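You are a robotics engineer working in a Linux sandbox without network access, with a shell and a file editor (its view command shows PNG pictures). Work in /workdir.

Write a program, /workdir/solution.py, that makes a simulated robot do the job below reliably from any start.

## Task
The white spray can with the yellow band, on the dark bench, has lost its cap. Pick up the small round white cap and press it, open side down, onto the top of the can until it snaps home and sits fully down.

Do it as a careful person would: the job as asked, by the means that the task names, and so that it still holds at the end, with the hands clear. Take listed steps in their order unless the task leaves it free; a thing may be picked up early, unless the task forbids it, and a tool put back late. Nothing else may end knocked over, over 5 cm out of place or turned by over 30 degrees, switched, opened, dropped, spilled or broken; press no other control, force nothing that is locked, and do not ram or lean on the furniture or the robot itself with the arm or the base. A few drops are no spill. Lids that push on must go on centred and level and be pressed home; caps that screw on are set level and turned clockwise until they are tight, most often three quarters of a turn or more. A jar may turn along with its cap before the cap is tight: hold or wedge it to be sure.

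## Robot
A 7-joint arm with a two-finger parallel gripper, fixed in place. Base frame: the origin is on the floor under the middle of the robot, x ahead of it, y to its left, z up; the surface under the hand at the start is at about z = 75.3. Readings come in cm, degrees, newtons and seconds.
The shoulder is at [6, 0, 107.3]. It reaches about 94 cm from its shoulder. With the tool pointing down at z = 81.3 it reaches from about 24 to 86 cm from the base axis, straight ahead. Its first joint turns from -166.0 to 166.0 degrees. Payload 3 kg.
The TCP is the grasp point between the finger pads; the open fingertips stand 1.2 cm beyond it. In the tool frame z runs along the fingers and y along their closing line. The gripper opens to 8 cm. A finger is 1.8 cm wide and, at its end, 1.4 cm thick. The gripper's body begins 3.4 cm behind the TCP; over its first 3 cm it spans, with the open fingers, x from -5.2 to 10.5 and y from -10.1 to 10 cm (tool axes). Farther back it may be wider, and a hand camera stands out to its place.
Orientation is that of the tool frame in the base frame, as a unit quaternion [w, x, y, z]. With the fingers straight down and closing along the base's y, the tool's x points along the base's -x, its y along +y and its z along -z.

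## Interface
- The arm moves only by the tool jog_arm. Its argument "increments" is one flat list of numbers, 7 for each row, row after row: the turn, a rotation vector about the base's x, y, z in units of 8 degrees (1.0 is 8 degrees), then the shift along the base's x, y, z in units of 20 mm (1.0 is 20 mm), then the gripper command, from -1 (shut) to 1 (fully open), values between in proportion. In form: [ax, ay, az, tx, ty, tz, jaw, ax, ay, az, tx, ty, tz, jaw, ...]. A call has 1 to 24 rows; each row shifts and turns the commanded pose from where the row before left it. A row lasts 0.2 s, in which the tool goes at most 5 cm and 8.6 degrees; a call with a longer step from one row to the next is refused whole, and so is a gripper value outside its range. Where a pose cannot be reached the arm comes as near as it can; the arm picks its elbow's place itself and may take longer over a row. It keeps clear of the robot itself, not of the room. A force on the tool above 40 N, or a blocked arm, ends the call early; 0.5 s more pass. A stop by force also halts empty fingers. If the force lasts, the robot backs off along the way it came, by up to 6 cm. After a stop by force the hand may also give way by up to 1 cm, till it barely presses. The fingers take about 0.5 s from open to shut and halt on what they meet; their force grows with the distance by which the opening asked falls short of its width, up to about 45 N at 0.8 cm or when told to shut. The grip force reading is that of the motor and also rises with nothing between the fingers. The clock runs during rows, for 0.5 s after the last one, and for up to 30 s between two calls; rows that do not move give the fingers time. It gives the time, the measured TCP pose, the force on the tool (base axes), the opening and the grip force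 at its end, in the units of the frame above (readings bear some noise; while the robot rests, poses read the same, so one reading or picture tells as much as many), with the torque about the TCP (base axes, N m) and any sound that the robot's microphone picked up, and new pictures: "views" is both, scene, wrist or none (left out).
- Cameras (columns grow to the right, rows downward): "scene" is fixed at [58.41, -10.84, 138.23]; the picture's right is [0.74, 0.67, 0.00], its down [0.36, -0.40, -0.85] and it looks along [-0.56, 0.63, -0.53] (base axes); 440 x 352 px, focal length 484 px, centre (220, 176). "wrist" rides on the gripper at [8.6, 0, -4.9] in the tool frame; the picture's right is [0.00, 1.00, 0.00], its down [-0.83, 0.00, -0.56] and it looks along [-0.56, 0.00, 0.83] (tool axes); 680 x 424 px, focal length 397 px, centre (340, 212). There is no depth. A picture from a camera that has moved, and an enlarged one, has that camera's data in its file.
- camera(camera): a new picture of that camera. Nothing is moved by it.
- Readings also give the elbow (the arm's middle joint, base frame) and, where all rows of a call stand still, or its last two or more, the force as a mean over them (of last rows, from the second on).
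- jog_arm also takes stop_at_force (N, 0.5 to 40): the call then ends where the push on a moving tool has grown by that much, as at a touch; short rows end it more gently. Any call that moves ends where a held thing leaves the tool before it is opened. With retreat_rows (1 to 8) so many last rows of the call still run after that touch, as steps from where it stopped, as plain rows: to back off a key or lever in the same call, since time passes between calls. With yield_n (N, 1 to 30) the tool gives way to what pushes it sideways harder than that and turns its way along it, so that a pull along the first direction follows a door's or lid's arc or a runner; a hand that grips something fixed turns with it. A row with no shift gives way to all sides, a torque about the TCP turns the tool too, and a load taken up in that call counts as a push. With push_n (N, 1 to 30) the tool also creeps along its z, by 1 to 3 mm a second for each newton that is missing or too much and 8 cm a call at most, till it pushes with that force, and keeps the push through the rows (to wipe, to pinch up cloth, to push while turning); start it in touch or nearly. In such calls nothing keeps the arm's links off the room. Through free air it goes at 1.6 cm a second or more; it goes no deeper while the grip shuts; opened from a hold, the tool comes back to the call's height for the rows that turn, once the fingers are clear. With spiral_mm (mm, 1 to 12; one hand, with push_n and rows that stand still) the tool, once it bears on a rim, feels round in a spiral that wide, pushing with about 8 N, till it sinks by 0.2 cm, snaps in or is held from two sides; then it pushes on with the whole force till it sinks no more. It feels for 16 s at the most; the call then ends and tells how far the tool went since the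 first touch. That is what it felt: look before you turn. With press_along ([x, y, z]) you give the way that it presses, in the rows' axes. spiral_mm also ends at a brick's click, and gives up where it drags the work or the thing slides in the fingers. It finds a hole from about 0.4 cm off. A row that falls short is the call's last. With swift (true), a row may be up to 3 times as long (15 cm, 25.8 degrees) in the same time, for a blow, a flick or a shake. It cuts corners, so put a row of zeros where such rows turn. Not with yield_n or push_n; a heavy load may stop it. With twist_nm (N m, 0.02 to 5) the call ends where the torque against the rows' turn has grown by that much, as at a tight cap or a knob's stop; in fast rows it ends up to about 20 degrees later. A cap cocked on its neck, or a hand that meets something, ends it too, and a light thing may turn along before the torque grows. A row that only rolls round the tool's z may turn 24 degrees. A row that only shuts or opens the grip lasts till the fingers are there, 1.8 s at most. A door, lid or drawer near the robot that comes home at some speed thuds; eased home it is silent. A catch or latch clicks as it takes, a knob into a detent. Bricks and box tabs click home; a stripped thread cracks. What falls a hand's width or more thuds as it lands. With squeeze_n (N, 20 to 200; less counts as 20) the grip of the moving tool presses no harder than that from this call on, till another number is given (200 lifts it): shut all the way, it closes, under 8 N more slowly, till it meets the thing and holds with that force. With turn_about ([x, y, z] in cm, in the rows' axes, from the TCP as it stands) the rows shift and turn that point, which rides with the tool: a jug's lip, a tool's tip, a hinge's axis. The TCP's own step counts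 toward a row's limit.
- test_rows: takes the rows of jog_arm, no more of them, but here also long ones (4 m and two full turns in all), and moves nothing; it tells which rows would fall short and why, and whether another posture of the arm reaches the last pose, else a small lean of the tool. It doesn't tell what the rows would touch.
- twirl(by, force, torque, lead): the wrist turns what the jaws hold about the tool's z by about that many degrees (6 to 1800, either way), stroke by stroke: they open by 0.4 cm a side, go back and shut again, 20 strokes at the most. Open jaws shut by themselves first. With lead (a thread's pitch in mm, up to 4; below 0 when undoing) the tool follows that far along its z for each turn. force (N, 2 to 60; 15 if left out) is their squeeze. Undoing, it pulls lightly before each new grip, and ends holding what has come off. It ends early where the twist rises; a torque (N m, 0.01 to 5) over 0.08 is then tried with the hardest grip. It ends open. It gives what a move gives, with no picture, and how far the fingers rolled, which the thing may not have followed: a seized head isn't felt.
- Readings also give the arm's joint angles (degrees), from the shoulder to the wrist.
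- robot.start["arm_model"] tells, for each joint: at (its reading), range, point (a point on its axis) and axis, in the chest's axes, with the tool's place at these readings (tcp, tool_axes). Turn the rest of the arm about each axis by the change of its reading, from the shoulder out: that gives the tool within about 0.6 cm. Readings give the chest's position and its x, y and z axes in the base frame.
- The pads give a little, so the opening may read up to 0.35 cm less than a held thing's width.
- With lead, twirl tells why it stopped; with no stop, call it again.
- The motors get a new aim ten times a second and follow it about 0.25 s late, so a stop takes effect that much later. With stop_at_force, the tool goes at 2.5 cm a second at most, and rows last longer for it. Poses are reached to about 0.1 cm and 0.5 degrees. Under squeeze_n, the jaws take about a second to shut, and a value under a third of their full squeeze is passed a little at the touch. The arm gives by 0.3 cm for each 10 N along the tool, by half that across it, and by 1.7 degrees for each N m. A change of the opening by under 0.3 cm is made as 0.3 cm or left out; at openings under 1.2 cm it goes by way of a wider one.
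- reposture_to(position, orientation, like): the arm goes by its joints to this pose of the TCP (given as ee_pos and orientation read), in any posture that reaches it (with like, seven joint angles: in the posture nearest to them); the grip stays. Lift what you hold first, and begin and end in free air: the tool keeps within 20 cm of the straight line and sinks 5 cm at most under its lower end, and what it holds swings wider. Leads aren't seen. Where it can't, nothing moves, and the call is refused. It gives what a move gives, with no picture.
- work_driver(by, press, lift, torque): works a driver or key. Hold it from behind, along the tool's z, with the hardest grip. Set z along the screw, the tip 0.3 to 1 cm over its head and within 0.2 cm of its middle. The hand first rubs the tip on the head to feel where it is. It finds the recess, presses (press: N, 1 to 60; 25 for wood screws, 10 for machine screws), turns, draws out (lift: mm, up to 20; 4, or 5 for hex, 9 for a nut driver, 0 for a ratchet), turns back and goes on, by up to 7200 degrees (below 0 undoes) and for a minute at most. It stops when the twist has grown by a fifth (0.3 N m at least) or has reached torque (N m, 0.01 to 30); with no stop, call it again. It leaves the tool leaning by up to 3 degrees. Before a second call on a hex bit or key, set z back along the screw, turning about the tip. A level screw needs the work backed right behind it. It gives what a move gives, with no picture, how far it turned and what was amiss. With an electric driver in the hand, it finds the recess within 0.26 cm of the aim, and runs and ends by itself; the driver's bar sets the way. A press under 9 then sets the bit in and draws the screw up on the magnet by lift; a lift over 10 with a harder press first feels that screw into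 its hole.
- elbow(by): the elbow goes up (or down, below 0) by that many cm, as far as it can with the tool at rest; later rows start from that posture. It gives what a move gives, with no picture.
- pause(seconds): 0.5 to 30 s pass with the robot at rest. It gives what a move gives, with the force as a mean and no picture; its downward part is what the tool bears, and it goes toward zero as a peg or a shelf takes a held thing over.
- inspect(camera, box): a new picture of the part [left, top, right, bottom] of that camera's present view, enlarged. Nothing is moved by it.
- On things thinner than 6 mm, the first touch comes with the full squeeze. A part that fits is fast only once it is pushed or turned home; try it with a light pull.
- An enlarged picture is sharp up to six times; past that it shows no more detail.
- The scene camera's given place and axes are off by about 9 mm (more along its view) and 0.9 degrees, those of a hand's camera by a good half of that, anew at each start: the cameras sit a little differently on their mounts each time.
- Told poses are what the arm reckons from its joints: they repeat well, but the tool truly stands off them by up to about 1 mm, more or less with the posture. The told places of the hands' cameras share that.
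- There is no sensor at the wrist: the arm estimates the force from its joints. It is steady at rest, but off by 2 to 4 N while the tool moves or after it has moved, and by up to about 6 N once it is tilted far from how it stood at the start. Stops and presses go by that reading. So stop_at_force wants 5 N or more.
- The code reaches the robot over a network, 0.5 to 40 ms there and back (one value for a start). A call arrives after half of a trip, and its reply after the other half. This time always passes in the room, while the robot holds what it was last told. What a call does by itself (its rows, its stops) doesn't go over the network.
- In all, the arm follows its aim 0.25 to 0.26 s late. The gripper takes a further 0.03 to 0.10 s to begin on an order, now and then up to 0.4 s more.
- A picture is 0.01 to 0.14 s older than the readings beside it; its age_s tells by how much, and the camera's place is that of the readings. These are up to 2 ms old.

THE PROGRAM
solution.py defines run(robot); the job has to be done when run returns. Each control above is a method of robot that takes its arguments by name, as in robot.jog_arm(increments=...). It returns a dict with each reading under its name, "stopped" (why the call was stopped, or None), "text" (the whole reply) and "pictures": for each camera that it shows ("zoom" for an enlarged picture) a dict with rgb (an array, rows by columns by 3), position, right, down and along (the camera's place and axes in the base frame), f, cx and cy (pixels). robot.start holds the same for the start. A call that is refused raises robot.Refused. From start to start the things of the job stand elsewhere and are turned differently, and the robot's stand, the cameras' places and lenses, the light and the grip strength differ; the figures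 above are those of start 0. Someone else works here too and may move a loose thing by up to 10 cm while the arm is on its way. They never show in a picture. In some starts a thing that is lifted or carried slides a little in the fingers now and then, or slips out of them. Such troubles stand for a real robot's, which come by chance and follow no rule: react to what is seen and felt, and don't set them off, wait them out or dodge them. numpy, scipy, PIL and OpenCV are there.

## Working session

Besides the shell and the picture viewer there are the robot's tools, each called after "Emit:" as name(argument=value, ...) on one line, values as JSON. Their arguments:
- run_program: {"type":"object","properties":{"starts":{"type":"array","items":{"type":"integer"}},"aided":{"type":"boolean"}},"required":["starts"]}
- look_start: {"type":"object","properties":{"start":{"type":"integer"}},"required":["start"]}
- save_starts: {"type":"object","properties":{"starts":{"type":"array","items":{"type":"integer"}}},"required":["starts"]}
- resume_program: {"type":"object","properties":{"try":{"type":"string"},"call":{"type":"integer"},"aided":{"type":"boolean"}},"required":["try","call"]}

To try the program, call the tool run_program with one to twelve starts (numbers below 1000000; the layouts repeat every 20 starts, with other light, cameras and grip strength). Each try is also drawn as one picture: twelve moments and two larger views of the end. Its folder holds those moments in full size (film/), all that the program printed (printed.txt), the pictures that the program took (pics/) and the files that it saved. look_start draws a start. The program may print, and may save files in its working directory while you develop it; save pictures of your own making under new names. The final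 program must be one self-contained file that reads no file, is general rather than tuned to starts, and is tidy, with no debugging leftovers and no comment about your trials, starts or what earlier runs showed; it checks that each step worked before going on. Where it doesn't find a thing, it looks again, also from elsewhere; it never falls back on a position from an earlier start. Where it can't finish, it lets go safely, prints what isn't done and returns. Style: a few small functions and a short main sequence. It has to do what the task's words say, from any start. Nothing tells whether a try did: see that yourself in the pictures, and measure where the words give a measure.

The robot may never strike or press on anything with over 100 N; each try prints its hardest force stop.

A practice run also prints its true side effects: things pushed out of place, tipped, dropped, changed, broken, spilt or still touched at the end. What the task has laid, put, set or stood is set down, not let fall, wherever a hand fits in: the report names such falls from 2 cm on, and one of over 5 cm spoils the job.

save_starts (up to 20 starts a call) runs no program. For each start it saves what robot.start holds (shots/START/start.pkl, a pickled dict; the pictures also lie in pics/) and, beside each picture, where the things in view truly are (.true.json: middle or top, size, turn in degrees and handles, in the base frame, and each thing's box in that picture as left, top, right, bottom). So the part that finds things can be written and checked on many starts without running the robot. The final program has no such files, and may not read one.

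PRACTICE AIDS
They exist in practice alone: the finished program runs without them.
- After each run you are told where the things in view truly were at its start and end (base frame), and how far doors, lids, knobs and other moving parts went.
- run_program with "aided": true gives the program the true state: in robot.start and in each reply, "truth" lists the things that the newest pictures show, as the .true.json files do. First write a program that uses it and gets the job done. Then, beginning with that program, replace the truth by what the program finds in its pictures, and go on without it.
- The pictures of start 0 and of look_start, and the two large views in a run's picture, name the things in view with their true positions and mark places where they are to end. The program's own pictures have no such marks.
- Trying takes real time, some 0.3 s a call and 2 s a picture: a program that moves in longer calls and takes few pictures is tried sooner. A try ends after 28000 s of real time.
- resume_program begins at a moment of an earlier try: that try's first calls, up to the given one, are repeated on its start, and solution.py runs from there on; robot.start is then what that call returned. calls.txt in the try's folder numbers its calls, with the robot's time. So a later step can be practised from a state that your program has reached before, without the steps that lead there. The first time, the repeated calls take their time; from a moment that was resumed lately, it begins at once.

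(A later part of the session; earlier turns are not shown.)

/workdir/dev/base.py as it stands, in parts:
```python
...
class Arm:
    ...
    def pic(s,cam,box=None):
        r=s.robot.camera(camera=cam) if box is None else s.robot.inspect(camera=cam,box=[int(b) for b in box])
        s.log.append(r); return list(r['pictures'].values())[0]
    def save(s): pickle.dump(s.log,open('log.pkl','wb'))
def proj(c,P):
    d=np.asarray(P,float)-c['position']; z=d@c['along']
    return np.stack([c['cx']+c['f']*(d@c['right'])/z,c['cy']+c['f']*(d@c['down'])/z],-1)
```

View /workdir/pics/a.png

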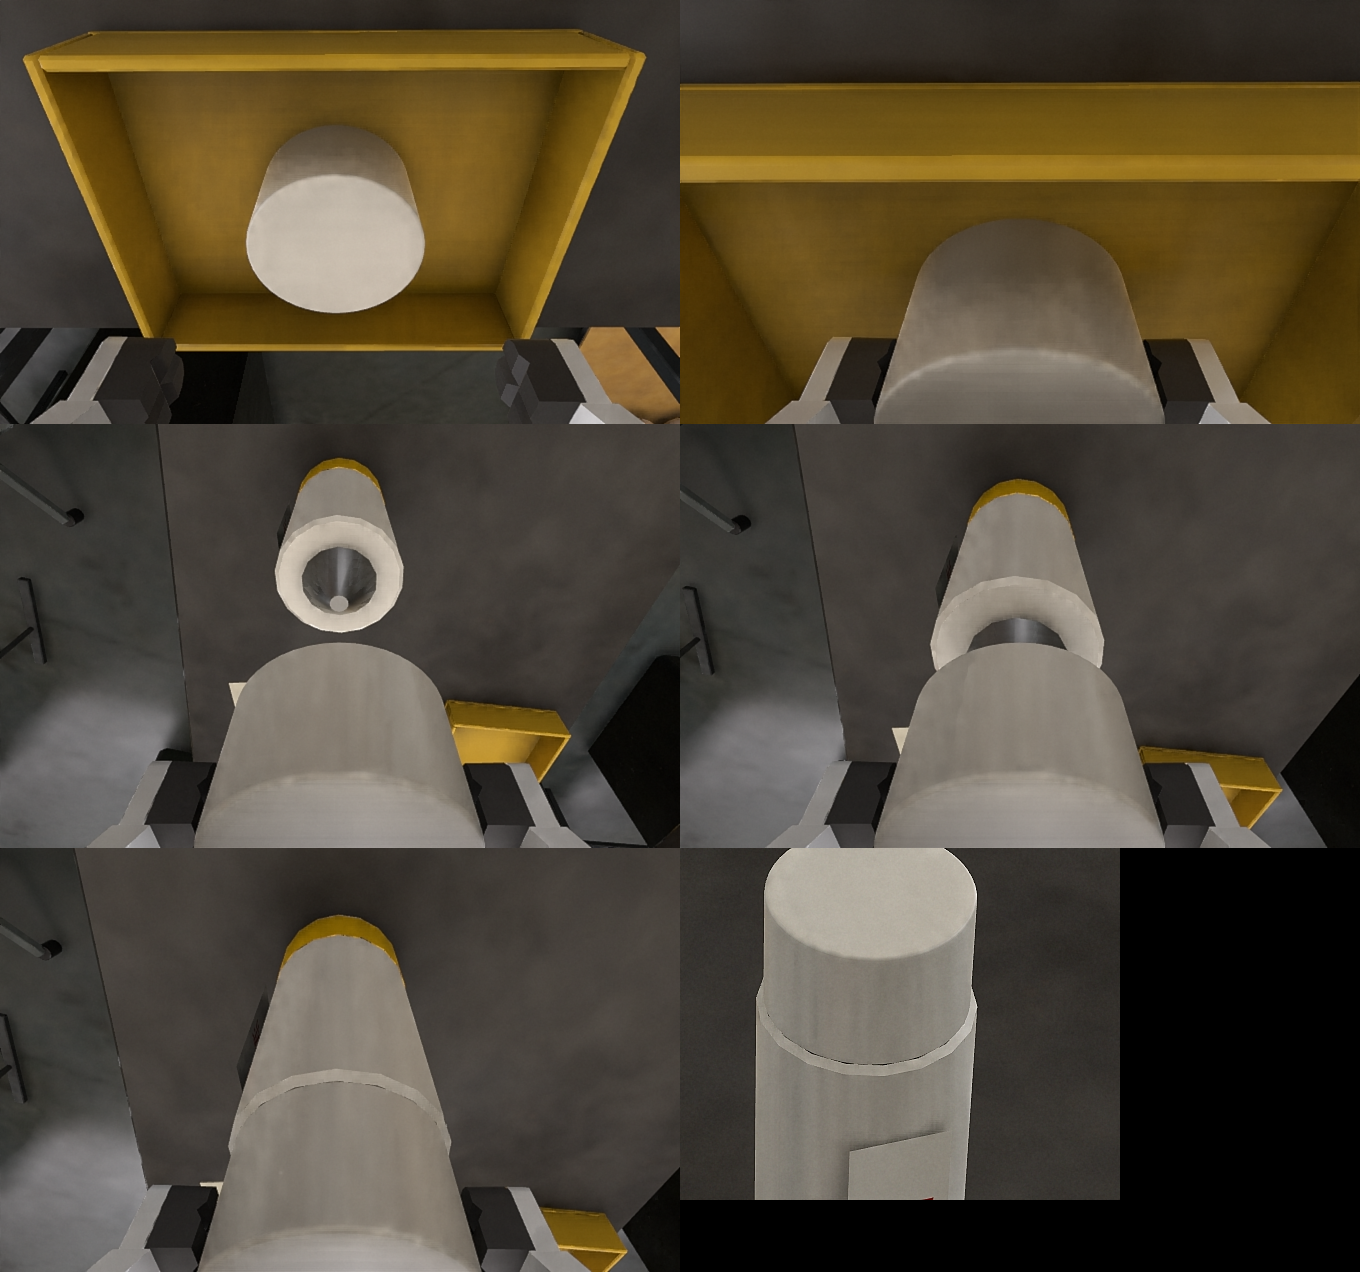

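```bash
cd /workdir; cat > dev/vis.py <<'E'
from collections import namedtuple

import cv2
import numpy as np
from scipy.ndimage import map_coordinates
from scipy.optimize import least_squares
from scipy.spatial.transform import Rotation

Shape = namedtuple("Shape", "radius height")
Sighting = namedtuple("Sighting", "centre axis support")

CAN = Shape(3.05, 13.15)
CAP = Shape(2.92, 3.72)
MUG = Shape(3.9, 9.5)
BENCH_Z = 75.3
UP = np.array([0.0, 0.0, 1.0])


def unit(v):
    return v / (np.linalg.norm(v, axis=-1, keepdims=True) + 1e-9)


def heading(degrees):
    return np.array([np.cos(np.radians(degrees)), np.sin(np.radians(degrees)), 0.0])


class View:
    def __init__(self, picture, shift=0.0):
        self.eye = np.asarray(picture["position"], float) + shift
        self.axes = np.array([picture[name] for name in ("right", "down", "along")], float)
        self.f, self.middle = picture["f"], np.array([picture["cx"], picture["cy"]]) - 0.5
        self.rgb = cv2.GaussianBlur(np.asarray(picture["rgb"], np.float32), (0, 0), 0.8)
        hue, saturation, value = cv2.split(cv2.cvtColor(self.rgb, cv2.COLOR_RGB2HSV))
        self.yellow = (abs(hue - 46) < 16) & (saturation > 0.6) & (value > 40)
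        self.pale = (saturation < 0.3) & (value > 115)

    def project(self, points):
        local = (points - self.eye) @ self.axes.T
        return self.middle + self.f * local[..., :2] / np.maximum(local[..., 2:], 1.0)

    def shows(self, pixels):
        return np.all((pixels > 2) & (pixels < np.array(self.rgb.shape[1::-1]) - 3), axis=-1)

    def scale(self, point):
        return self.f / max((point - self.eye) @ self.axes[2], 1.0)


def sample(layer, pixels, mode="constant"):
    return map_coordinates(layer.astype(np.float32, copy=False), [pixels[..., 1], pixels[..., 0]], order=1, mode=mode)


PARTS = np.repeat([0, 1, 2, 2], [48, 24, 12, 12])


def outline(view, shape, centre, axis):
    centre = centre[..., None, :]
    rise = (view.eye - centre) @ axis[:, None]
    aside = view.eye - centre - rise * axis
    front = unit(aside)
    side = np.cross(axis, front)
    half = np.arccos(np.minimum(shape.radius / (np.linalg.norm(aside, axis=-1, keepdims=True) + 1e-9), 0.999))
    around = np.r_[np.linspace(-0.98, 0.98, 48), np.linspace(-0.95, 0.95, 24), [-1] * 12, [1] * 12][:, None]
    along = np.r_[[0.5] * 48, [-0.5] * 24, np.tile(np.linspace(-0.44, 0.44, 12), 2)][:, None]
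    whole_ring = (PARTS[:, None] == 0) & (abs(rise) > shape.height / 2)
    angle = around * np.where(whole_ring, np.pi, half)
    spoke = np.cos(angle) * front + np.sin(angle) * side
    points = centre + shape.radius * spoke + np.copysign(shape.height, rise) * along * axis
    tangents = np.where(PARTS[:, None] == 2, axis, np.cross(axis, spoke))
    pixels = view.project(points)
    return pixels, unit(view.project(points + 0.01 * tangents) - pixels)[..., ::-1] * [1, -1]


def nearest_edges(view, pixels, normals, reach):
    steps = np.arange(-reach - 1, reach + 1.01, 0.25)
    lines = pixels[:, None] + steps[:, None] * normals[:, None]
    colours = np.stack([sample(view.rgb[..., c], lines, "nearest") for c in range(3)], axis=-1)
    slope = np.linalg.norm(colours[:, 4:] - colours[:, :-4], axis=-1)
    steps = steps[3:-3]
    peaks = slope[:, 1:-1] * (slope[:, 1:-1] >= np.maximum(slope[:, 2:], slope[:, :-2]))
    best = np.argmax(peaks / (peaks + 15) * np.exp(-0.5 * (steps / reach) ** 2), axis=1)
    clear = (peaks[np.arange(len(best)), best] > 4) & view.shows(pixels)
    return steps[best], clear


def fit(view, shape, centre, axis=UP, swings=(), reach=0.6):
    swings = np.reshape(swings, (-1, 3))
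    scale = view.scale(centre)

    def pose(q):
        return centre + q[:3], Rotation.from_rotvec(q[3:] @ swings / shape.radius).apply(axis)

    def misfit(q):
        gaps = np.sum((outline(view, shape, *pose(q))[0] - edges) * normals, axis=1)
        return np.r_[gaps[clear], 0.1 * q]

    q = np.zeros(3 + len(swings))
    for width in np.geomspace(max(reach * scale, 3), max(0.08 * scale, 2), 5):
        pixels, normals = outline(view, shape, *pose(q))
        offsets, clear = nearest_edges(view, pixels, normals, width)
        edges = pixels + offsets[:, None] * normals
        q = least_squares(misfit, q, loss="cauchy", f_scale=width / 4, max_nfev=8).x
    pixels, normals = outline(view, shape, *pose(q))
    offsets, clear = nearest_edges(view, pixels, normals, 2 * width)
    on_edge, shown = clear & (abs(offsets) < max(0.06 * scale, 1.0)), view.shows(pixels)
    support = [on_edge[PARTS == part].sum() / max(shown[PARTS == part].sum(), 10) for part in range(3)]
    return Sighting(*pose(q), float(np.mean(support)))


def candidates(view, shape, z, axes=(UP,), count=6):
    grid = np.mgrid[-60:100:0.5, -100:100:0.5].reshape(2, -1).T
    grid = np.c_[grid, np.full(len(grid), z)]
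    grid = grid[abs(np.hypot(grid[:, 0] - 6, grid[:, 1]) - 57) < 35]
    grid = grid[sample(view.pale, view.project(grid)) > 0.5]
    if not len(grid):
        return []
    tone = np.log(view.rgb + 25)
    twice = np.sum((cv2.Sobel(tone, -1, 1, 0) + 1j * cv2.Sobel(tone, -1, 0, 1)) ** 2, axis=2)
    twice /= abs(twice) + 0.15
    blur = 0.2 * view.scale(np.median(grid, axis=0))
    field = [cv2.GaussianBlur(part.astype(np.float32), (0, 0), blur) for part in (twice.real, twice.imag)]

    def match(centres, axis):
        pixels, normals = outline(view, shape, centres, axis)
        x, y = normals[..., 0], normals[..., 1]
        return np.mean(sample(field[0], pixels) * (x * x - y * y) + sample(field[1], pixels) * 2 * x * y, axis=1)

    scores = np.array([np.concatenate([match(c, axis) for c in np.array_split(grid, len(grid) // 1000 + 1)]) for axis in axes])
    found = []
    while len(found) < count and scores.max() > 0:
        which, where = np.unravel_index(scores.argmax(), scores.shape)
        found.append((grid[where], axes[which], scores.max()))
        scores[:, np.linalg.norm(grid - grid[where], axis=1) < 2] = 0
    return found
E
cat > dev/t1.py <<'E'
import sys,pickle,json,time; sys.path.insert(0,'dev')
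from vis import *
np.set_printoptions(precision=2,suppress=True)
for s in range(20):
    d=pickle.load(open(f'shots/{s}/start.pkl','rb'))
    T={t['name']:t for t in json.load(open(f'shots/{s}/pics/000_wrist.true.json'))['things']}
    for cam in ['scene','wrist']:
        v=View(d['pictures'][cam]); o=f'{s} {cam}'
        for nm,sh,z in [('spray can',CAN,75.3+6.6),('spray can cap',CAP,77.4)]:
            t=time.time();c=candidates(v,sh,z); t1=time.time()-t
            f=sorted([(fit(v,sh,a,b),k,sc) for k,(a,b,sc) in enumerate(c)],key=lambda x:-x[0].support)
            if not f: continue
            b=f[0][0]; nxt=[x[0].support for x in f if np.linalg.norm(x[0].centre-b.centre)>3]
            e=b.centre-(np.r_[T[nm]['centre'][:2],T[nm]['foot_top_z'][0]+sh.height/2] if nm in T else 0)
            o+=f' | {nm[-3:]} {e} s={b.support:.2f} k={f[0][1]} next={max(nxt+[0]):.2f} t={t1:.1f}'
        print(o)
E
python3 dev/t1.py
```

```text
0 scene | can [-1.14 -0.29  1.09] s=0.88 k=0 next=0.72 t=0.1 | cap [-1.59  0.25  0.84] s=0.85 k=0 next=0.78 t=0.1
0 wrist | can [-0.36  0.26  0.1 ] s=0.64 k=0 next=0.49 t=0.1 | cap [ 0.23  0.17 -0.31] s=0.97 k=0 next=0.71 t=0.1
1 scene | can [ 0.21  0.06 -0.74] s=0.98 k=0 next=0.67 t=0.1 | cap [-0.12  0.24 -1.02] s=0.95 k=0 next=0.74 t=0.1
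1 wrist | can [27.11 15.51  2.57] s=0.51 k=0 next=0.36 t=0.1 | cap [ 0.13  0.74 -1.03] s=0.96 k=0 next=0.43 t=0.1
2 scene | can [-1.36 -0.21  0.74] s=0.90 k=0 next=0.65 t=0.2 | cap [27.52 62.5  77.44] s=0.99 k=0 next=0.56 t=0.1
2 wrist | can [26.42 26.54  8.16] s=0.47 k=3 next=0.32 t=0.1 | cap [48.86 63.41 84.78] s=0.59 k=3 next=0.53 t=0.1
3 scene | can [ 0.24 -0.17 -0.77] s=0.97 k=0 next=0.53 t=0.2 | cap [ 1.29  0.2  -2.37] s=0.99 k=0 next=0.80 t=0.2
3 wrist | can [12.2  17.45 -1.07] s=0.50 k=1 next=0.31 t=0.1 | cap [-0.9   0.45 -0.32] s=0.99 k=0 next=0.52 t=0.1
4 scene | can [ 0.66 -2.45  1.28] s=0.68 k=0 next=0.51 t=0.1 | cap [30.16 67.43 77.77] s=0.92 k=0 next=0.76 t=0.1
4 wrist | can [-0.51  0.47  0.4 ] s=0.92 k=0 next=0.50 t=0.1 | cap [29.48 70.1  78.28] s=0.87 k=0 next=0.52 t=0.1
5 scene | can [ 0.68 -0.34 -0.28] s=0.95 k=0 next=0.58 t=0.2 | cap [62.78 23.88 76.11] s=0.82 k=0 next=0.78 t=0.2
5 wrist | can [ 0.57 -0.29 -0.75] s=0.72 k=0 next=0.29 t=0.1 | cap [86.36 15.9  74.47] s=0.55 k=3 next=0.49 t=0.1
6 scene | can [-0.87 -0.99 -1.  ] s=0.93 k=0 next=0.42 t=0.3 | cap [61.98 31.33 76.82] s=0.92 k=0 next=0.80 t=0.3
6 wrist | can [-0.19  0.63 -0.26] s=0.86 k=0 next=0.51 t=0.1 | cap [63.03 33.39 77.29] s=0.93 k=0 next=0.73 t=0.1
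7 scene | can [ 0.89 -1.34 -1.2 ] s=0.96 k=0 next=0.49 t=0.3 | cap [25.77 67.17 75.33] s=0.93 k=0 next=0.74 t=0.3
7 wrist | can [42.74 31.    1.35] s=0.46 k=1 next=0.41 t=0.1 | cap [32.72 61.5  78.88] s=0.39 k=1 next=0.39 t=0.1
8 scene | can [ 1.12  0.78 -0.02] s=0.97 k=0 next=0.61 t=0.1 | cap [ 0.96  1.   -0.83] s=0.94 k=0 next=0.77 t=0.1
8 wrist | can [-0.17 -0.23 -0.5 ] s=0.83 k=0 next=0.53 t=0.1 | cap [ 0.22 -0.3  -1.06] s=0.74 k=0 next=0.69 t=0.1
9 scene | can [-1.16 -1.58 -0.9 ] s=0.90 k=0 next=0.56 t=0.1 | cap [27.35 66.09 76.52] s=0.86 k=0 next=0.74 t=0.0
9 wrist | can [-0.23  0.22  0.73] s=0.72 k=0 next=0.43 t=0.1 | cap [28.73 67.85 78.21] s=0.97 k=0 next=0.65 t=0.1
10 scene | can [ 0.57 -1.47 -1.62] s=0.97 k=0 next=0.51 t=0.2 | cap [ 0.71 -1.32 -2.08] s=0.94 k=0 next=0.74 t=0.2
10 wrist | can [25.67 26.83  1.27] s=0.35 k=0 next=0.27 t=0.1 | cap [26.47  7.34  0.81] s=0.39 k=1 next=0.36 t=0.1
11 scene | can [0.74 1.35 0.06] s=0.93 k=0 next=0.68 t=0.1 | cap [27.63 66.41 75.94] s=0.96 k=0 next=0.79 t=0.1
11 wrist | can [36.04 14.48  3.75] s=0.26 k=0 next=0.25 t=0.1 | cap [31.54 29.02 78.89] s=0.52 k=0 next=0.36 t=0.1
12 scene | can [-2.01 -0.77 -0.61] s=0.78 k=0 next=0.62 t=0.0 | cap [27.27 68.48 76.58] s=0.96 k=0 next=0.76 t=0.0
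12 wrist | can [-0.42  0.72  0.36] s=0.80 k=0 next=0.44 t=0.1 | cap [29.2  69.93 77.79] s=0.96 k=0 next=0.73 t=0.1
13 scene | can [-0.13 -0.71 -1.29] s=0.97 k=0 next=0.60 t=0.4 | cap [31.02 40.08 80.6 ] s=0.74 k=0 next=0.74 t=0.3
13 wrist | can [-1.54  0.55  1.69] s=0.65 k=0 next=0.65 t=0.0 | cap [34.28 65.48 78.62] s=0.94 k=0 next=0.70 t=0.0
14 scene | can [-0.02 -1.45 -1.4 ] s=0.84 k=0 next=0.48 t=0.2 | cap [-0.84 -1.35 -2.37] s=0.81 k=0 next=0.74 t=0.2
14 wrist | can [-1.11  0.16  1.57] s=0.55 k=1 next=0.46 t=0.1 | cap [-0.14 -0.31 -0.45] s=0.94 k=0 next=0.56 t=0.1
15 scene | can [ 0.4  -0.14 -0.71] s=0.96 k=0 next=0.61 t=0.1 | cap [ 0.16  0.07 -1.07] s=0.90 k=0 next=0.74 t=0.1
15 wrist | can [-0.41 -0.1  -0.7 ] s=0.84 k=0 next=0.46 t=0.1 | cap [-0.21 -0.19 -1.12] s=0.94 k=0 next=0.60 t=0.1
16 scene | can [ 0.52 -2.36  1.04] s=0.73 k=0 next=0.65 t=0.1 | cap [ 1.16 -2.51  0.28] s=0.94 k=0 next=0.76 t=0.1
16 wrist | can [-1.76  0.23  1.65] s=0.69 k=0 next=0.39 t=0.1 | cap [-1.59  0.12  1.23] s=0.99 k=0 next=0.53 t=0.1
17 scene | can [ 1.24 -0.86 -0.08] s=0.77 k=0 next=0.60 t=0.2 | cap [ 1.32 -0.59  0.06] s=0.77 k=0 next=0.62 t=0.2
17 wrist | can [-0.59 -0.28  0.77] s=0.95 k=0 next=0.52 t=0.1 | cap [-0.48  0.   -0.  ] s=0.96 k=0 next=0.81 t=0.1
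18 scene | can [-1.    0.22  0.99] s=0.94 k=0 next=0.56 t=0.1 | cap [22.54 68.92 77.67] s=0.82 k=0 next=0.78 t=0.1
18 wrist | can [-0.33 -0.34  0.05] s=0.80 k=0 next=0.44 t=0.1 | cap [24.56 68.36 76.77] s=0.96 k=0 next=0.74 t=0.1
19 scene | can [ 1.06 -0.74  1.25] s=0.76 k=0 next=0.52 t=0.2 | cap [22.33 61.29 85.04] s=0.78 k=3 next=0.67 t=0.2
19 wrist | can [ 45.83 -19.13   1.03] s=0.36 k=0 next=0.29 t=0.1 | cap [71.12 44.17 76.53] s=0.31 k=2 next=0.30 t=0.1
```

```bash
cd /workdir; cat > dev/ov.py <<'E'
import numpy as np, cv2
from PIL import Image
def draw(M,pic,items,k=2,shift=0):
    v=M.View(pic,shift); im=cv2.resize(np.ascontiguousarray(pic['rgb']),None,fx=k,fy=k,interpolation=cv2.INTER_CUBIC)
    for sh,s in items:
        px,n=M.outline(v,sh,s.centre,s.axis)
        for p in px: cv2.circle(im,tuple(int(round(x)) for x in ((p+.5)*k-.5)*16),20,(255,0,0),-1,cv2.LINE_AA,4)
    return im
def mont(ims,cols,out,w=None):
    ims=[Image.fromarray(i) for i in ims]
    if w: ims=[i.resize((w,int(i.size[1]*w/i.size[0])),Image.LANCZOS) for i in ims]
    w=max(i.size[0] for i in ims);h=max(i.size[1] for i in ims)
    W=Image.new('RGB',(w*cols,h*((len(ims)+cols-1)//cols)))
    for k,i in enumerate(ims): W.paste(i,(w*(k%cols),h*(k//cols)))
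    W.save(out)
E
cat > dev/t2.py <<'E'
import sys,pickle; sys.path.insert(0,'dev')
import vis; from vis import *; from ov import *
np.set_printoptions(precision=3,suppress=True)
L=pickle.load(open('runs/003_start0/log.pkl','rb'))
ims=[]
for i in [1,3,5,6,7,11,16,17,18,29]:
    p=L[i]['pictures']['wrist']; v=View(p); T={t['name']:t for t in L[i]['truth']}
    it=[(CAP,fit(v,CAP,np.array(T['spray can cap']['centre']),swings=np.eye(3)[:2]))]
    if i>4: it.append((CAN,fit(v,CAN,np.array([23.3,34.7,81.9]))))
    print(i,L[i]['ee_pos'],T['spray can cap']['centre'],[tuple(x[1]) for x in it], tuple(fit(v,CAP,np.array(T['spray can cap']['centre'])))[::2])
    if i in(5,6): ims.append(draw(vis,p,it)[:,300:1060])
mont(ims,2,'pics/a.png')
E
python3 dev/t2.py
```

```text
1 [26.04, 67.51, 84.33] [26.1, 67.6, 77.6] [(array([26.225, 67.433, 77.287]), array([0.004, 0.004, 1.   ]), 0.9930555555555555)] (array([26.222, 67.437, 77.281]), 0.9930555555555555)
3 [26.02, 67.6, 78.44] [26.1, 67.5, 77.6] [(array([26.175, 67.324, 77.411]), array([ 0.013, -0.01 ,  1.   ]), 0.9500000000000001)] (array([26.157, 67.34 , 77.346]), 0.9500000000000001)
5 [23.28, 34.68, 100.75] [23.2, 34.6, 99.9] [(array([23.044, 34.489, 99.751]), array([-0.012, -0.014,  1.   ]), 0.9333333333333332), (array([23.151, 34.511, 81.862]), array([0., 0., 1.]), 0.9027777777777778)] (array([23.057, 34.509, 99.681]), 0.9166666666666666)
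6 [23.22, 34.68, 94.77] [23.1, 34.6, 93.9] [(array([22.968, 34.501, 93.761]), array([-0.012, -0.017,  1.   ]), 0.9361111111111112), (array([23.133, 34.546, 81.798]), array([0., 0., 1.]), 0.6805555555555555)] (array([22.978, 34.513, 93.67 ]), 0.9500000000000001)
7 [23.24, 34.67, 92.45] [23.1, 34.6, 91.6] [(array([22.997, 34.476, 91.44 ]), array([-0.011, -0.017,  1.   ]), 0.9222222222222222), (array([23.099, 34.503, 82.298]), array([0., 0., 1.]), 0.75)] (array([23.005, 34.487, 91.348]), 0.9083333333333333)
11 [23.24, 34.66, 91.44] [23.1, 34.6, 90.6] [(array([22.965, 34.409, 90.287]), array([0.01 , 0.037, 0.999]), 0.8156565656565656), (array([23.104, 34.542, 82.049]), array([0., 0., 1.]), 0.7708333333333334)] (array([22.991, 34.492, 90.376]), 0.811111111111111)
16 [23.29, 34.76, 91.1] [23.3, 34.9, 90.5] [(array([23.168, 34.786, 90.347]), array([0.023, 0.027, 0.999]), 0.8327922077922079), (array([22.994, 34.484, 82.525]), array([0., 0., 1.]), 0.5625)] (array([23.172, 34.796, 90.332]), 0.8169191919191919)
17 [23.27, 34.74, 91.09] [23.2, 34.7, 90.5] [(array([23.099, 34.627, 90.293]), array([0.021, 0.   , 1.   ]), 0.7972080136402386), (array([23.022, 34.504, 82.22 ]), array([0., 0., 1.]), 0.763888888888889)] (array([23.106, 34.636, 90.235]), 0.875)
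18 [23.27, 34.73, 94.86] [23.2, 34.7, 90.5] [(array([23.121, 34.626, 90.24 ]), array([-0.001, -0.004,  1.   ]), 0.9583333333333334), (array([23.027, 34.465, 82.472]), array([0., 0., 1.]), 0.736111111111111)] (array([23.117, 34.619, 90.243]), 0.9305555555555557)
29 [23.23, 34.65, 100.82] [23.2, 34.7, 90.5] [(array([23.171, 34.646, 90.157]), array([ 0.001, -0.001,  1.   ]), 0.9652777777777777), (array([23.036, 34.444, 82.849]), array([0., 0., 1.]), 0.6597222222222223)] (array([23.172, 34.645, 90.157]), 0.9722222222222223)
```

View /workdir/pics/a.png

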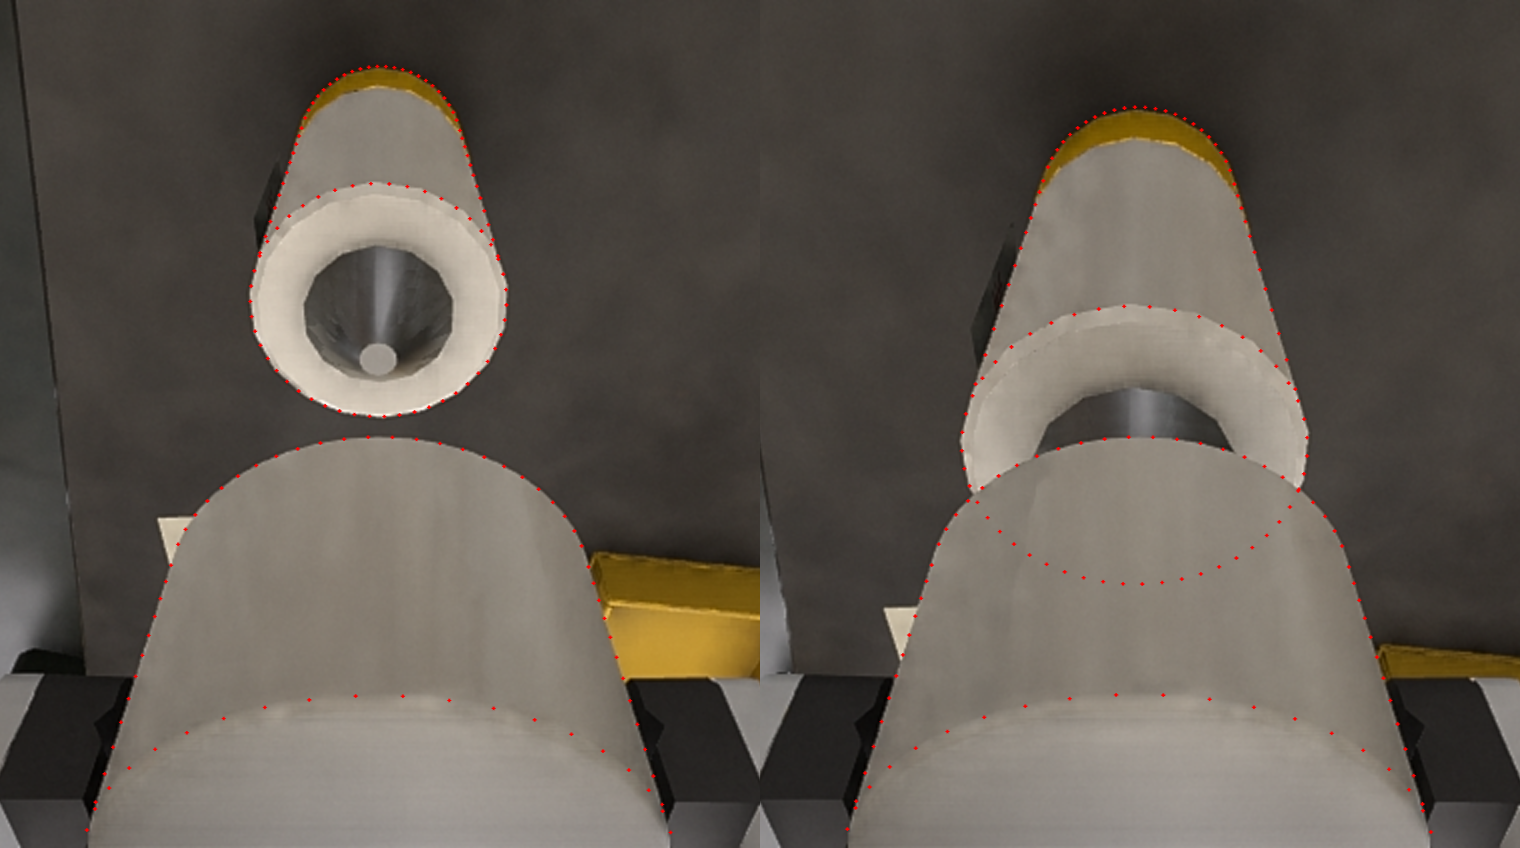

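```bash
cd /workdir; cat > dev/wrap.py <<'E'


# ---- practice logging (never part of the final file)
import pickle as _pk
_run = run
class _Log:
    def __init__(s, r): s._r=r; s.start=r.start; s.Refused=r.Refused; s.log=[('start',{},r.start)]
    def __getattr__(s, name):
        f=getattr(s._r,name)
        def g(**kw):
            r=f(**kw); s.log.append((name,kw,r))
            k={a:b for a,b in kw.items() if a!='increments'}
            tr=[(t['name'][-3:],*t['centre'],t['tilt']) for t in r.get('truth',[]) if t['name'].startswith(('spray','count'))]
            ex={a:b for a,b in r.items() if a not in('text','time','ee_pos','orientation','contact_force','ft_torque','width','gripper_force','joint angles','elbow','chest position','chest axes','truth','pictures','mean force') and not a.startswith('joints allow') and b is not None}
            print(f"#{len(s.log)-1} {name[:3]} {list(k.values())} t={r.get('time')} p={r.get('ee_pos')} F={r.get('contact_force')} w={r.get('width')} {ex or ''} {tr if r.get('pictures') else ''}".replace("'",""))
            return r
        return g
def run(robot):
    np.set_printoptions(precision=2,suppress=True)
    L=_Log(robot)
    try: _run(L)
    finally: _pk.dump(L.log,open('log.pkl','wb'))
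E
cat > dev/v1.py <<'E'

DOWN = Rotation.from_euler("y", 180, degrees=True)
def facing(yaw): return Rotation.from_euler("z", yaw, degrees=True) * DOWN
def bearing(p): return np.degrees(np.arctan2(p[1], p[0] - 6))

class Hand:
    def __init__(self, robot):
        self.robot, self.reply, self.jaw, self.mount = robot, robot.start, 1.0, np.zeros(3)
    @property
    def position(self): return np.array(self.reply["ee_pos"], float)
    @property
    def rotation(self): return Rotation.from_quat(np.roll(self.reply["orientation"], -1))
    def jog(self, shift, turn=np.zeros(3), rows=1, **options):
        row = [float(v) for v in (*(np.asarray(turn) / rows / 8), *(np.asarray(shift) / rows / 2), self.jaw)]
        for done in range(0, rows, 24):
            self.reply = self.robot.jog_arm(increments=row * min(24, rows - done), **options)
            if self.reply["stopped"]: break
    def move(self, position, rotation=None, step=3.0, **options):
        turn = np.zeros(3) if rotation is None else (rotation * self.rotation.inv()).as_rotvec(degrees=True)
        shift = position - self.position
        self.jog(shift, turn, int(max(np.linalg.norm(shift) / step, np.linalg.norm(turn) / 8)) + 1, **options)
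    def grip(self, jaw):
        self.jaw = jaw
        self.jog(np.zeros(3), squeeze_n=20)
    def look(self, camera="wrist"):
        picture = self.robot.camera(camera=camera)["pictures"][camera]
        return View(picture, self.rotation.apply(self.mount) if camera == "wrist" else 0.0)

def find(view, shape, z, avoid=None):
    f = [fit(view, shape, a, b) for a, b, _ in candidates(view, shape, z, count=4)]
    f = [s for s in f if s.support > (0.55 if shape is CAN else 0.81) and abs(s.centre[2] - z) < 3]
    return max(f, key=lambda s: s.support, default=None)

def at(p, z): return np.array([p[0], p[1], z])

def run(robot):
    hand = Hand(robot)
    scene = View(robot.start["pictures"]["scene"])
    can = find(scene, CAN, BENCH_Z + 6.6)
    cap = find(scene, CAP, BENCH_Z + 2.2)
    A, b = [], []
    for d in (-60, 0, 60):
        hand.move(at(can.centre, BENCH_Z + 26), facing(bearing(can.centre) + d))
        v = hand.look(); can = find(v, CAN, BENCH_Z + 6.6) or find(hand.look('scene'), CAN, BENCH_Z + 6.6); print('can', can)
        cap = find(v, CAP, BENCH_Z + 2.2) or cap
        A.append(np.c_[np.eye(3), -hand.rotation.as_matrix()[:, :2]]); b.append(can.centre)
    x, res = np.linalg.lstsq(np.vstack(A), np.concatenate(b))[:2]
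    print('cal', x, res)
    if res < 0.3: hand.mount = np.r_[x[3:], 0]
    bench = can.centre[2] - CAN.height / 2
    yaw = bearing(cap.centre)
    for h in (24, 9):
        hand.move(at(cap.centre, bench + h), facing(yaw))
        cap = find(hand.look(), CAP, bench + 2.2); print('cap', cap)
    hand.look('scene')
    hand.move(at(cap.centre, bench + 7), facing(yaw))
    hand.grip(0.8)
    cap = find(hand.look(), CAP, bench + 2.2); print('cap', cap)
    hand.move(cap.centre + 0.8 * UP, facing(yaw), stop_at_force=8)
    hand.grip(-1)
    def held():
        v = hand.look(); s = fit(v, CAP, hand.position - 0.8 * UP, swings=np.eye(3)[:2])
        print('held', hand.rotation.inv().apply(s.centre - hand.position), np.degrees(hand.rotation.inv().apply(s.axis)[:2]), round(s.support, 2))
        return v, s
    held()
    hand.move(at(cap.centre, bench + 25)); held()
    yaw = bearing(can.centre)
    for _ in range(2):
        hand.move(at(can.centre, bench + 25.5), facing(yaw)); v, s = held()
        if hand.reply['width'] < 5:
            hand.look('scene'); return
        can = find(v, CAN, bench + 6.6); print('can', can)
    hand.move(hand.position + can.centre + (CAN.height / 2 + 3.5 + CAP.height / 2) * UP - s.centre)
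    v, s = held(); print('can', fit(v, CAN, can.centre))
    hand.move(hand.position + can.centre + (CAN.height / 2 + 1 + CAP.height / 2) * UP - s.centre)
    hand.move(hand.position - 1.5 * UP, step=0.2, stop_at_force=6)
    for _ in range(10):
        if 'snap' in str(hand.reply.get('heard')) or hand.reply['contact_force'][2] > 30: break
        hand.jog(-0.2 * UP)
    held()
    hand.grip(1)
    hand.move(hand.position + 8 * UP)
    print('end', fit(hand.look(), CAP, can.centre + (CAN.height / 2 + 0.15 + CAP.height / 2) * UP, swings=np.eye(3)[:2]))
    hand.look('scene')
E
cat dev/vis.py dev/v1.py dev/wrap.py > solution.py
```

```text
(no output)
```

Emit:
run_program(starts=[1,2,3,4,5,6,7,8,9,10,11,12], aided=true)

```text
start 1: the program ran to its end; ended at 33 s after 37 calls; force stops 0; side effects: none; picture: runs/004_start1/film.png
truly, at the start (base frame, cm): spray can middle [6.2, 53.9, 83.0], turned -105.0 degrees; spray can cap middle [19.6, 70.0, 77.6], turned 50.0 degrees
truly, at the end (base frame, cm): spray can middle [6.2, 53.8, 83.0], turned -104.0 degrees; spray can cap middle [6.2, 53.8, 90.4], turned 62.0 degrees; counting tray middle [19.6, 70.0, 77.0], turned 50.0 degrees; piercing punch middle [-20.4, 68.4, 87.2], turned -154.0 degrees; piercing punch middle [-14.5, 75.0, 87.2], turned 49.0 degrees; piercing punch middle [-8.7, 82.1, 87.2], turned 9.0 degrees; piercing punch middle [-25.6, 61.4, 87.2], turned 44.0 degrees; cotton rag middle [33.2, 58.3, 75.4], its own corners [[36.5, 46.2, 75.4], [45.4, 61.5, 75.4], [30.0, 70.3, 75.4], [21.2, 55.2, 75.4]], 100% lying open; piercing punch middle [-2.5, 88.3, 87.2], turned 9.0 degrees
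rist] t=None p=None F=None w=None {taken: } [(can, 6.2, 53.9, 83.0, 0), (cap, 5.6, 53.5, 100.2, 0), (ray, 19.6, 70.0, 77.0, 0)]
held [0.01 0.01 0.74] [ 0.47 -0.53] 0.94
can Sighting(centre=array([ 6.1 , 53.87, 81.38]), axis=array([0., 0., 1.]), support=0.8541666666666666)
#22 jog [] t=22.6 p=[6.09, 53.88, 100.34] F=[1.5, -3.4, 1.5] w=5.85  
#23 cam [wrist] t=None p=None F=None w=None {taken: } [(can, 6.2, 53.9, 83.0, 0), (cap, 6.1, 53.6, 100.2, 1), (ray, 19.6, 70.0, 77.0, 0)]
held [0.01 0.03 0.77] [ 0.57 -0.32] 0.91
can Sighting(centre=array([ 6.12, 53.88, 81.37]), axis=array([0., 0., 1.]), support=0.8611111111111112)
#24 jog [] t=24.0 p=[6.11, 53.89, 94.07] F=[-0.8, -2.3, 2.8] w=5.85  
#25 cam [wrist] t=None p=None F=None w=None {taken: } [(can, 6.2, 53.9, 83.0, 0), (cap, 6.1, 53.6, 94.0, 1), (ray, 19.6, 70.0, 77.0, 0)]
held [ 0.   -0.    0.73] [ 0.61 -0.54] 0.93
can Sighting(centre=array([ 6.12, 53.92, 81.36]), axis=array([0., 0., 1.]), support=0.7847222222222222)
#26 jog [] t=24.8 p=[6.1, 53.9, 91.53] F=[1.6, -2.6, 1.5] w=5.85  
#27 jog [6] t=26.9 p=[6.14, 53.9, 90.63] F=[-0.1, -1.2, 1.6] w=5.83 {stopped: "stopped in row 8: the force on the tool changed by as much as was asked; the commanded pose now lies on the rows line, as far along as the tool got", stopped in row 8: "the force on the tool changed by as much as was asked; the commanded pose now lies on the rows line, as far along as the tool got"} 
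#28 jog [] t=27.6 p=[6.13, 53.85, 90.5] F=[-0.3, -1.7, 4.0] w=5.83  
#29 jog [] t=28.3 p=[6.13, 53.88, 90.49] F=[-0.1, -1.2, 5.6] w=5.83  
#30 jog [] t=29.0 p=[6.15, 53.94, 90.47] F=[-0.1, -1.9, 9.3] w=5.83  
#31 jog [] t=29.8 p=[6.15, 53.94, 90.45] F=[-0.2, -2.5, 13.3] w=5.83  
#32 jog [] t=30.5 p=[6.13, 53.93, 90.36] F=[-0.3, -4.0, 17.2] w=5.83 {heard: snap} 
#33 cam [wrist] t=None p=None F=None w=None {taken: } [(can, 6.2, 53.8, 83.0, 0), (cap, 6.2, 53.8, 90.4, 0), (ray, 19.6, 70.0, 77.0, 0)]
held [-0.08 -0.03  1.04] [-7.73  0.86] 0.84
#34 jog [20] t=31.9 p=[6.13, 53.92, 90.36] F=[-0.4, -0.7, 2.4] w=8.01  
#35 jog [] t=33.0 p=[6.13, 53.84, 97.69] F=[0.0, -3.2, -0.6] w=8.01  
#36 cam [wrist] t=None p=None F=None w=None {taken: } [(can, 6.2, 53.8, 83.0, 0), (cap, 6.2, 53.8, 90.4, 0), (ray, 19.6, 70.0, 77.0, 0)]
end Sighting(centre=array([ 6.18, 53.63, 90.1 ]), axis=array([0.01, 0.07, 1.  ]), support=0.6319444444444444)
#37 cam [scene] t=None p=None F=None w=None {taken: } [(can, 6.2, 53.8, 83.0, 0), (cap, 6.2, 53.8, 90.4, 0), (ray, 19.6, 70.0, 77.0, 0)]

start 2: the program ran to its end; ended at 33 s after 36 calls; force stops 0; side effects: none; picture: runs/004_start2/film.png
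truly, at the start (base frame, cm): spray can middle [19.6, 33.3, 82.7], turned -139.0 degrees; cotton rag middle [41.1, 49.8, 75.0], its own corners [[43.4, 37.4, 75.0], [53.5, 52.1, 75.0], [38.7, 62.0, 75.0], [28.9, 47.6, 75.0]], 100% lying open
truly, at the end (base frame, cm): spray can middle [19.6, 33.1, 82.7], turned -139.0 degrees; spray can cap middle [19.6, 33.1, 90.1], turned 42.0 degrees; cotton rag middle [41.1, 49.8, 75.0], its own corners [[43.4, 37.4, 75.0], [53.5, 52.1, 75.0], [38.7, 62.0, 75.0], [28.9, 47.6, 75.0]], 100% lying open; counting tray middle [28.3, 62.5, 76.7], turned 45.0 degrees
23.0 p=[19.1, 32.45, 99.94] F=[-1.5, -0.7, 2.2] w=5.81  
#21 cam [wrist] t=None p=None F=None w=None {taken: } [(can, 19.6, 33.3, 82.7, 0), (cap, 19.0, 32.2, 99.9, 0), (ray, 28.3, 62.5, 76.7, 0)]
held [ 0.08 -0.07  0.72] [0.57 0.02] 0.96
can Sighting(centre=array([19.72, 33.1 , 81.11]), axis=array([0., 0., 1.]), support=0.7847222222222222)
#22 jog [] t=23.9 p=[19.72, 33.2, 100.08] F=[-1.2, -1.0, 0.5] w=5.81  
#23 cam [wrist] t=None p=None F=None w=None {taken: } [(can, 19.6, 33.3, 82.7, 0), (cap, 19.6, 32.9, 100.0, 0), (ray, 28.3, 62.5, 76.7, 0)]
held [ 0.07 -0.06  0.74] [0.46 0.11] 0.98
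can Sighting(centre=array([19.78, 33.27, 81.05]), axis=array([0., 0., 1.]), support=0.8819444444444445)
#24 jog [] t=25.3 p=[19.75, 33.27, 93.74] F=[-0.5, 0.5, 0.4] w=5.81  
#25 cam [wrist] t=None p=None F=None w=None {taken: } [(can, 19.6, 33.3, 82.7, 0), (cap, 19.6, 33.0, 93.7, 0), (ray, 28.3, 62.5, 76.7, 0)]
held [ 0.05 -0.05  0.75] [0.48 0.03] 0.89
can Sighting(centre=array([19.71, 33.31, 81.03]), axis=array([0., 0., 1.]), support=0.7569444444444445)
#26 jog [] t=26.1 p=[19.74, 33.38, 91.21] F=[-0.2, -1.2, 0.8] w=5.81  
#27 jog [6] t=28.0 p=[19.77, 33.39, 90.31] F=[0.5, -0.8, 1.1] w=5.81 {stopped: "stopped in row 7: the force on the tool changed by as much as was asked; the commanded pose now lies on the rows line, as far along as the tool got", stopped in row 7: "the force on the tool changed by as much as was asked; the commanded pose now lies on the rows line, as far along as the tool got"} 
#28 jog [] t=28.7 p=[19.78, 33.42, 90.3] F=[0.3, -1.5, 5.5] w=5.81  
#29 jog [] t=29.4 p=[19.8, 33.42, 90.29] F=[-0.3, -1.1, 11.0] w=5.81  
#30 jog [] t=30.2 p=[19.82, 33.43, 90.28] F=[-1.3, -2.6, 15.8] w=5.81  
#31 jog [] t=30.9 p=[19.76, 33.44, 90.2] F=[-0.7, -2.7, 19.6] w=5.78 {heard: snap} 
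#32 cam [wrist] t=None p=None F=None w=None {taken: } [(can, 19.6, 33.1, 82.7, 0), (cap, 19.6, 33.1, 90.1, 0), (ray, 28.3, 62.5, 76.7, 0)]
held [ 0.11 -0.1   0.71] [0.04 0.2 ] 0.9
#33 jog [20] t=32.3 p=[19.75, 33.45, 90.2] F=[0.2, -1.1, 0.6] w=7.99  
#34 jog [] t=33.4 p=[19.78, 33.29, 97.55] F=[0.8, -0.1, 0.8] w=7.99  
#35 cam [wrist] t=None p=None F=None w=None {taken: } [(can, 19.6, 33.1, 82.7, 0), (cap, 19.6, 33.1, 90.1, 0), (ray, 28.3, 62.5, 76.7, 0)]
end Sighting(centre=array([19.78, 33.21, 89.37]), axis=array([0.  , 0.01, 1.  ]), support=0.9375)
#36 cam [scene] t=None p=None F=None w=None {taken: } [(can, 19.6, 33.1, 82.7, 0), (cap, 19.6, 33.1, 90.1, 0), (ray, 28.3, 62.5, 76.7, 0)]

start 3: the program ran to its end; ended at 36 s after 42 calls; force stops 0; side effects: none; picture: runs/004_start3/film.png
truly, at the start (base frame, cm): spray can middle [16.2, 53.1, 83.7], turned 42.0 degrees; spray can cap middle [28.8, 69.3, 78.2], turned 43.0 degrees; cotton rag middle [41.0, 56.1, 76.0], its own corners [[42.8, 43.7, 76.0], [53.5, 57.9, 76.0], [39.2, 68.4, 76.0], [28.8, 54.4, 76.0]], 100% lying open; counting tray middle [28.8, 69.3, 77.7], turned 43.0 degrees
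truly, at the end (base frame, cm): spray can middle [16.2, 53.0, 83.7], turned 43.0 degrees; spray can cap middle [16.2, 53.0, 91.1], turned 52.0 degrees; counting tray middle [28.8, 69.3, 77.7], turned 43.0 degrees; cotton rag middle [41.0, 56.1, 76.0], its own corners [[42.8, 43.7, 76.0], [53.5, 57.9, 76.0], [39.2, 68.4, 76.0], [28.8, 54.4, 76.0]], 100% lying open; piercing punch middle [-4.5, 78.2, 87.9], turned 42.0 degrees; mug middle [52.3, 73.4, 80.7], turned 43.0 degrees
ne F=None w=None {taken: } [(can, 16.2, 53.1, 83.7, 0), (cap, 16.2, 52.8, 101.0, 0), (ray, 28.8, 69.3, 77.7, 0)]
held [-0.01  0.07  0.75] [-0.22  0.44] 0.9
can Sighting(centre=array([16.16, 53.17, 82.7 ]), axis=array([0., 0., 1.]), support=0.6527777777777778)
#24 jog [] t=23.6 p=[16.26, 53.21, 95.44] F=[-0.7, -0.5, -2.3] w=5.83  
#25 cam [wrist] t=None p=None F=None w=None {taken: } [(can, 16.2, 53.1, 83.7, 0), (cap, 16.2, 52.8, 94.7, 0), (ray, 28.8, 69.3, 77.7, 0)]
held [-0.01  0.07  0.76] [-0.11  0.42] 0.92
can Sighting(centre=array([16.2 , 53.28, 82.76]), axis=array([0., 0., 1.]), support=0.625)
#26 jog [] t=24.4 p=[16.18, 53.07, 92.87] F=[-1.6, -1.3, -0.7] w=5.83  
#27 jog [6] t=26.6 p=[16.21, 53.1, 91.85] F=[-1.6, -1.0, 0.5] w=5.83 {stopped: "stopped in row 8: the force on the tool changed by as much as was asked; the commanded pose now lies on the rows line, as far along as the tool got", stopped in row 8: "the force on the tool changed by as much as was asked; the commanded pose now lies on the rows line, as far along as the tool got"} 
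#28 jog [] t=27.3 p=[16.21, 53.12, 91.84] F=[-1.8, -1.3, 3.7] w=5.83  
#29 jog [] t=28.0 p=[16.22, 53.15, 91.85] F=[-2.0, -2.9, 8.4] w=5.83  
#30 jog [] t=28.7 p=[16.21, 53.11, 91.84] F=[-3.2, -2.4, 11.9] w=5.83  
#31 jog [] t=29.4 p=[16.24, 53.18, 91.87] F=[-2.7, -4.4, 16.1] w=5.83  
#32 jog [] t=30.1 p=[16.25, 53.19, 91.87] F=[-3.4, -4.9, 19.9] w=5.83  
#33 jog [] t=30.9 p=[16.3, 53.22, 91.53] F=[-2.2, -4.9, 17.8] w=5.79  
#34 jog [] t=31.6 p=[16.31, 53.24, 91.48] F=[-0.9, -5.0, 21.4] w=5.79  
#35 jog [] t=32.3 p=[16.3, 53.3, 91.35] F=[-0.9, -2.8, 21.5] w=5.79  
#36 jog [] t=33.0 p=[16.3, 53.28, 91.14] F=[-0.3, -1.9, 20.4] w=5.76  
#37 jog [] t=33.7 p=[16.31, 53.47, 91.0] F=[-2.1, 1.3, 20.4] w=5.79 {heard: snap} 
#38 cam [wrist] t=None p=None F=None w=None {taken: } [(can, 16.2, 53.1, 83.7, 0), (cap, 16.2, 53.0, 91.1, 0), (ray, 28.8, 69.3, 77.7, 0)]
held [0.11 0.1  0.15] [-5.09  0.39] 0.79
#39 jog [20] t=35.1 p=[16.31, 53.5, 91.0] F=[-2.0, -0.4, -2.5] w=7.99  
#40 jog [] t=36.2 p=[16.13, 53.09, 97.87] F=[-0.9, -1.7, -2.5] w=7.99  
#41 cam [wrist] t=None p=None F=None w=None {taken: } [(can, 16.2, 53.0, 83.7, 0), (cap, 16.2, 53.0, 91.1, 0), (ray, 28.8, 69.3, 77.7, 0)]
end Sighting(centre=array([16.14, 53.05, 91.37]), axis=array([-0.02,  0.06,  1.  ]), support=0.7222222222222223)
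#42 cam [scene] t=None p=None F=None w=None {taken: } [(can, 16.2, 53.0, 83.7, 0), (cap, 16.2, 53.0, 91.1, 0), (ray, 28.8, 69.3, 77.7, 0)]

start 4: the program ran to its end; ended at 34 s after 36 calls; force stops 0; side effects: none; picture: runs/004_start4/film.png
truly, at the start (base frame, cm): spray can middle [25.1, 44.0, 83.4], turned 110.0 degrees; piercing punch middle [-15.7, 65.7, 87.6], turned 38.0 degrees; piercing punch middle [-9.9, 72.2, 87.6], turned -161.0 degrees; piercing punch middle [-3.3, 78.1, 87.6], turned 43.0 degrees; piercing punch middle [3.3, 84.5, 87.6], turned 2.0 degrees
truly, at the end (base frame, cm): spray can middle [25.0, 44.0, 83.4], turned 110.0 degrees; spray can cap middle [25.0, 44.0, 90.9], turned 40.0 degrees; cotton rag middle [42.4, 56.3, 75.8], its own corners [[44.2, 43.8, 75.8], [54.8, 58.1, 75.8], [40.5, 68.5, 75.8], [30.1, 54.5, 75.8]], 100% lying open; counting tray middle [30.0, 69.4, 77.5], turned 43.0 degrees; mug middle [53.5, 73.6, 80.5], turned 43.0 degrees
25.29, 43.23, 101.93] F=[0.1, 1.7, -0.4] w=5.77  
#21 cam [wrist] t=None p=None F=None w=None {taken: } [(can, 25.1, 44.0, 83.4, 0), (cap, 25.3, 43.1, 100.6, 0), (ray, 30.0, 69.4, 77.5, 0)]
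held [-0.01 -0.02  0.72] [ 0.6  -0.08] 0.97
can Sighting(centre=array([25.06, 44.03, 82.98]), axis=array([0., 0., 1.]), support=0.9236111111111112)
#22 jog [] t=24.0 p=[25.1, 44.09, 102.03] F=[0.2, 0.2, 0.2] w=5.77  
#23 cam [wrist] t=None p=None F=None w=None {taken: } [(can, 25.1, 44.0, 83.4, 0), (cap, 25.1, 43.9, 100.7, 0), (ray, 30.0, 69.4, 77.5, 0)]
held [-0.    0.01  0.75] [0.57 0.05] 0.97
can Sighting(centre=array([25.06, 44.03, 83.02]), axis=array([0., 0., 1.]), support=0.9444444444444445)
#24 jog [] t=25.4 p=[25.01, 44.0, 95.63] F=[0.0, 1.3, -0.2] w=5.77  
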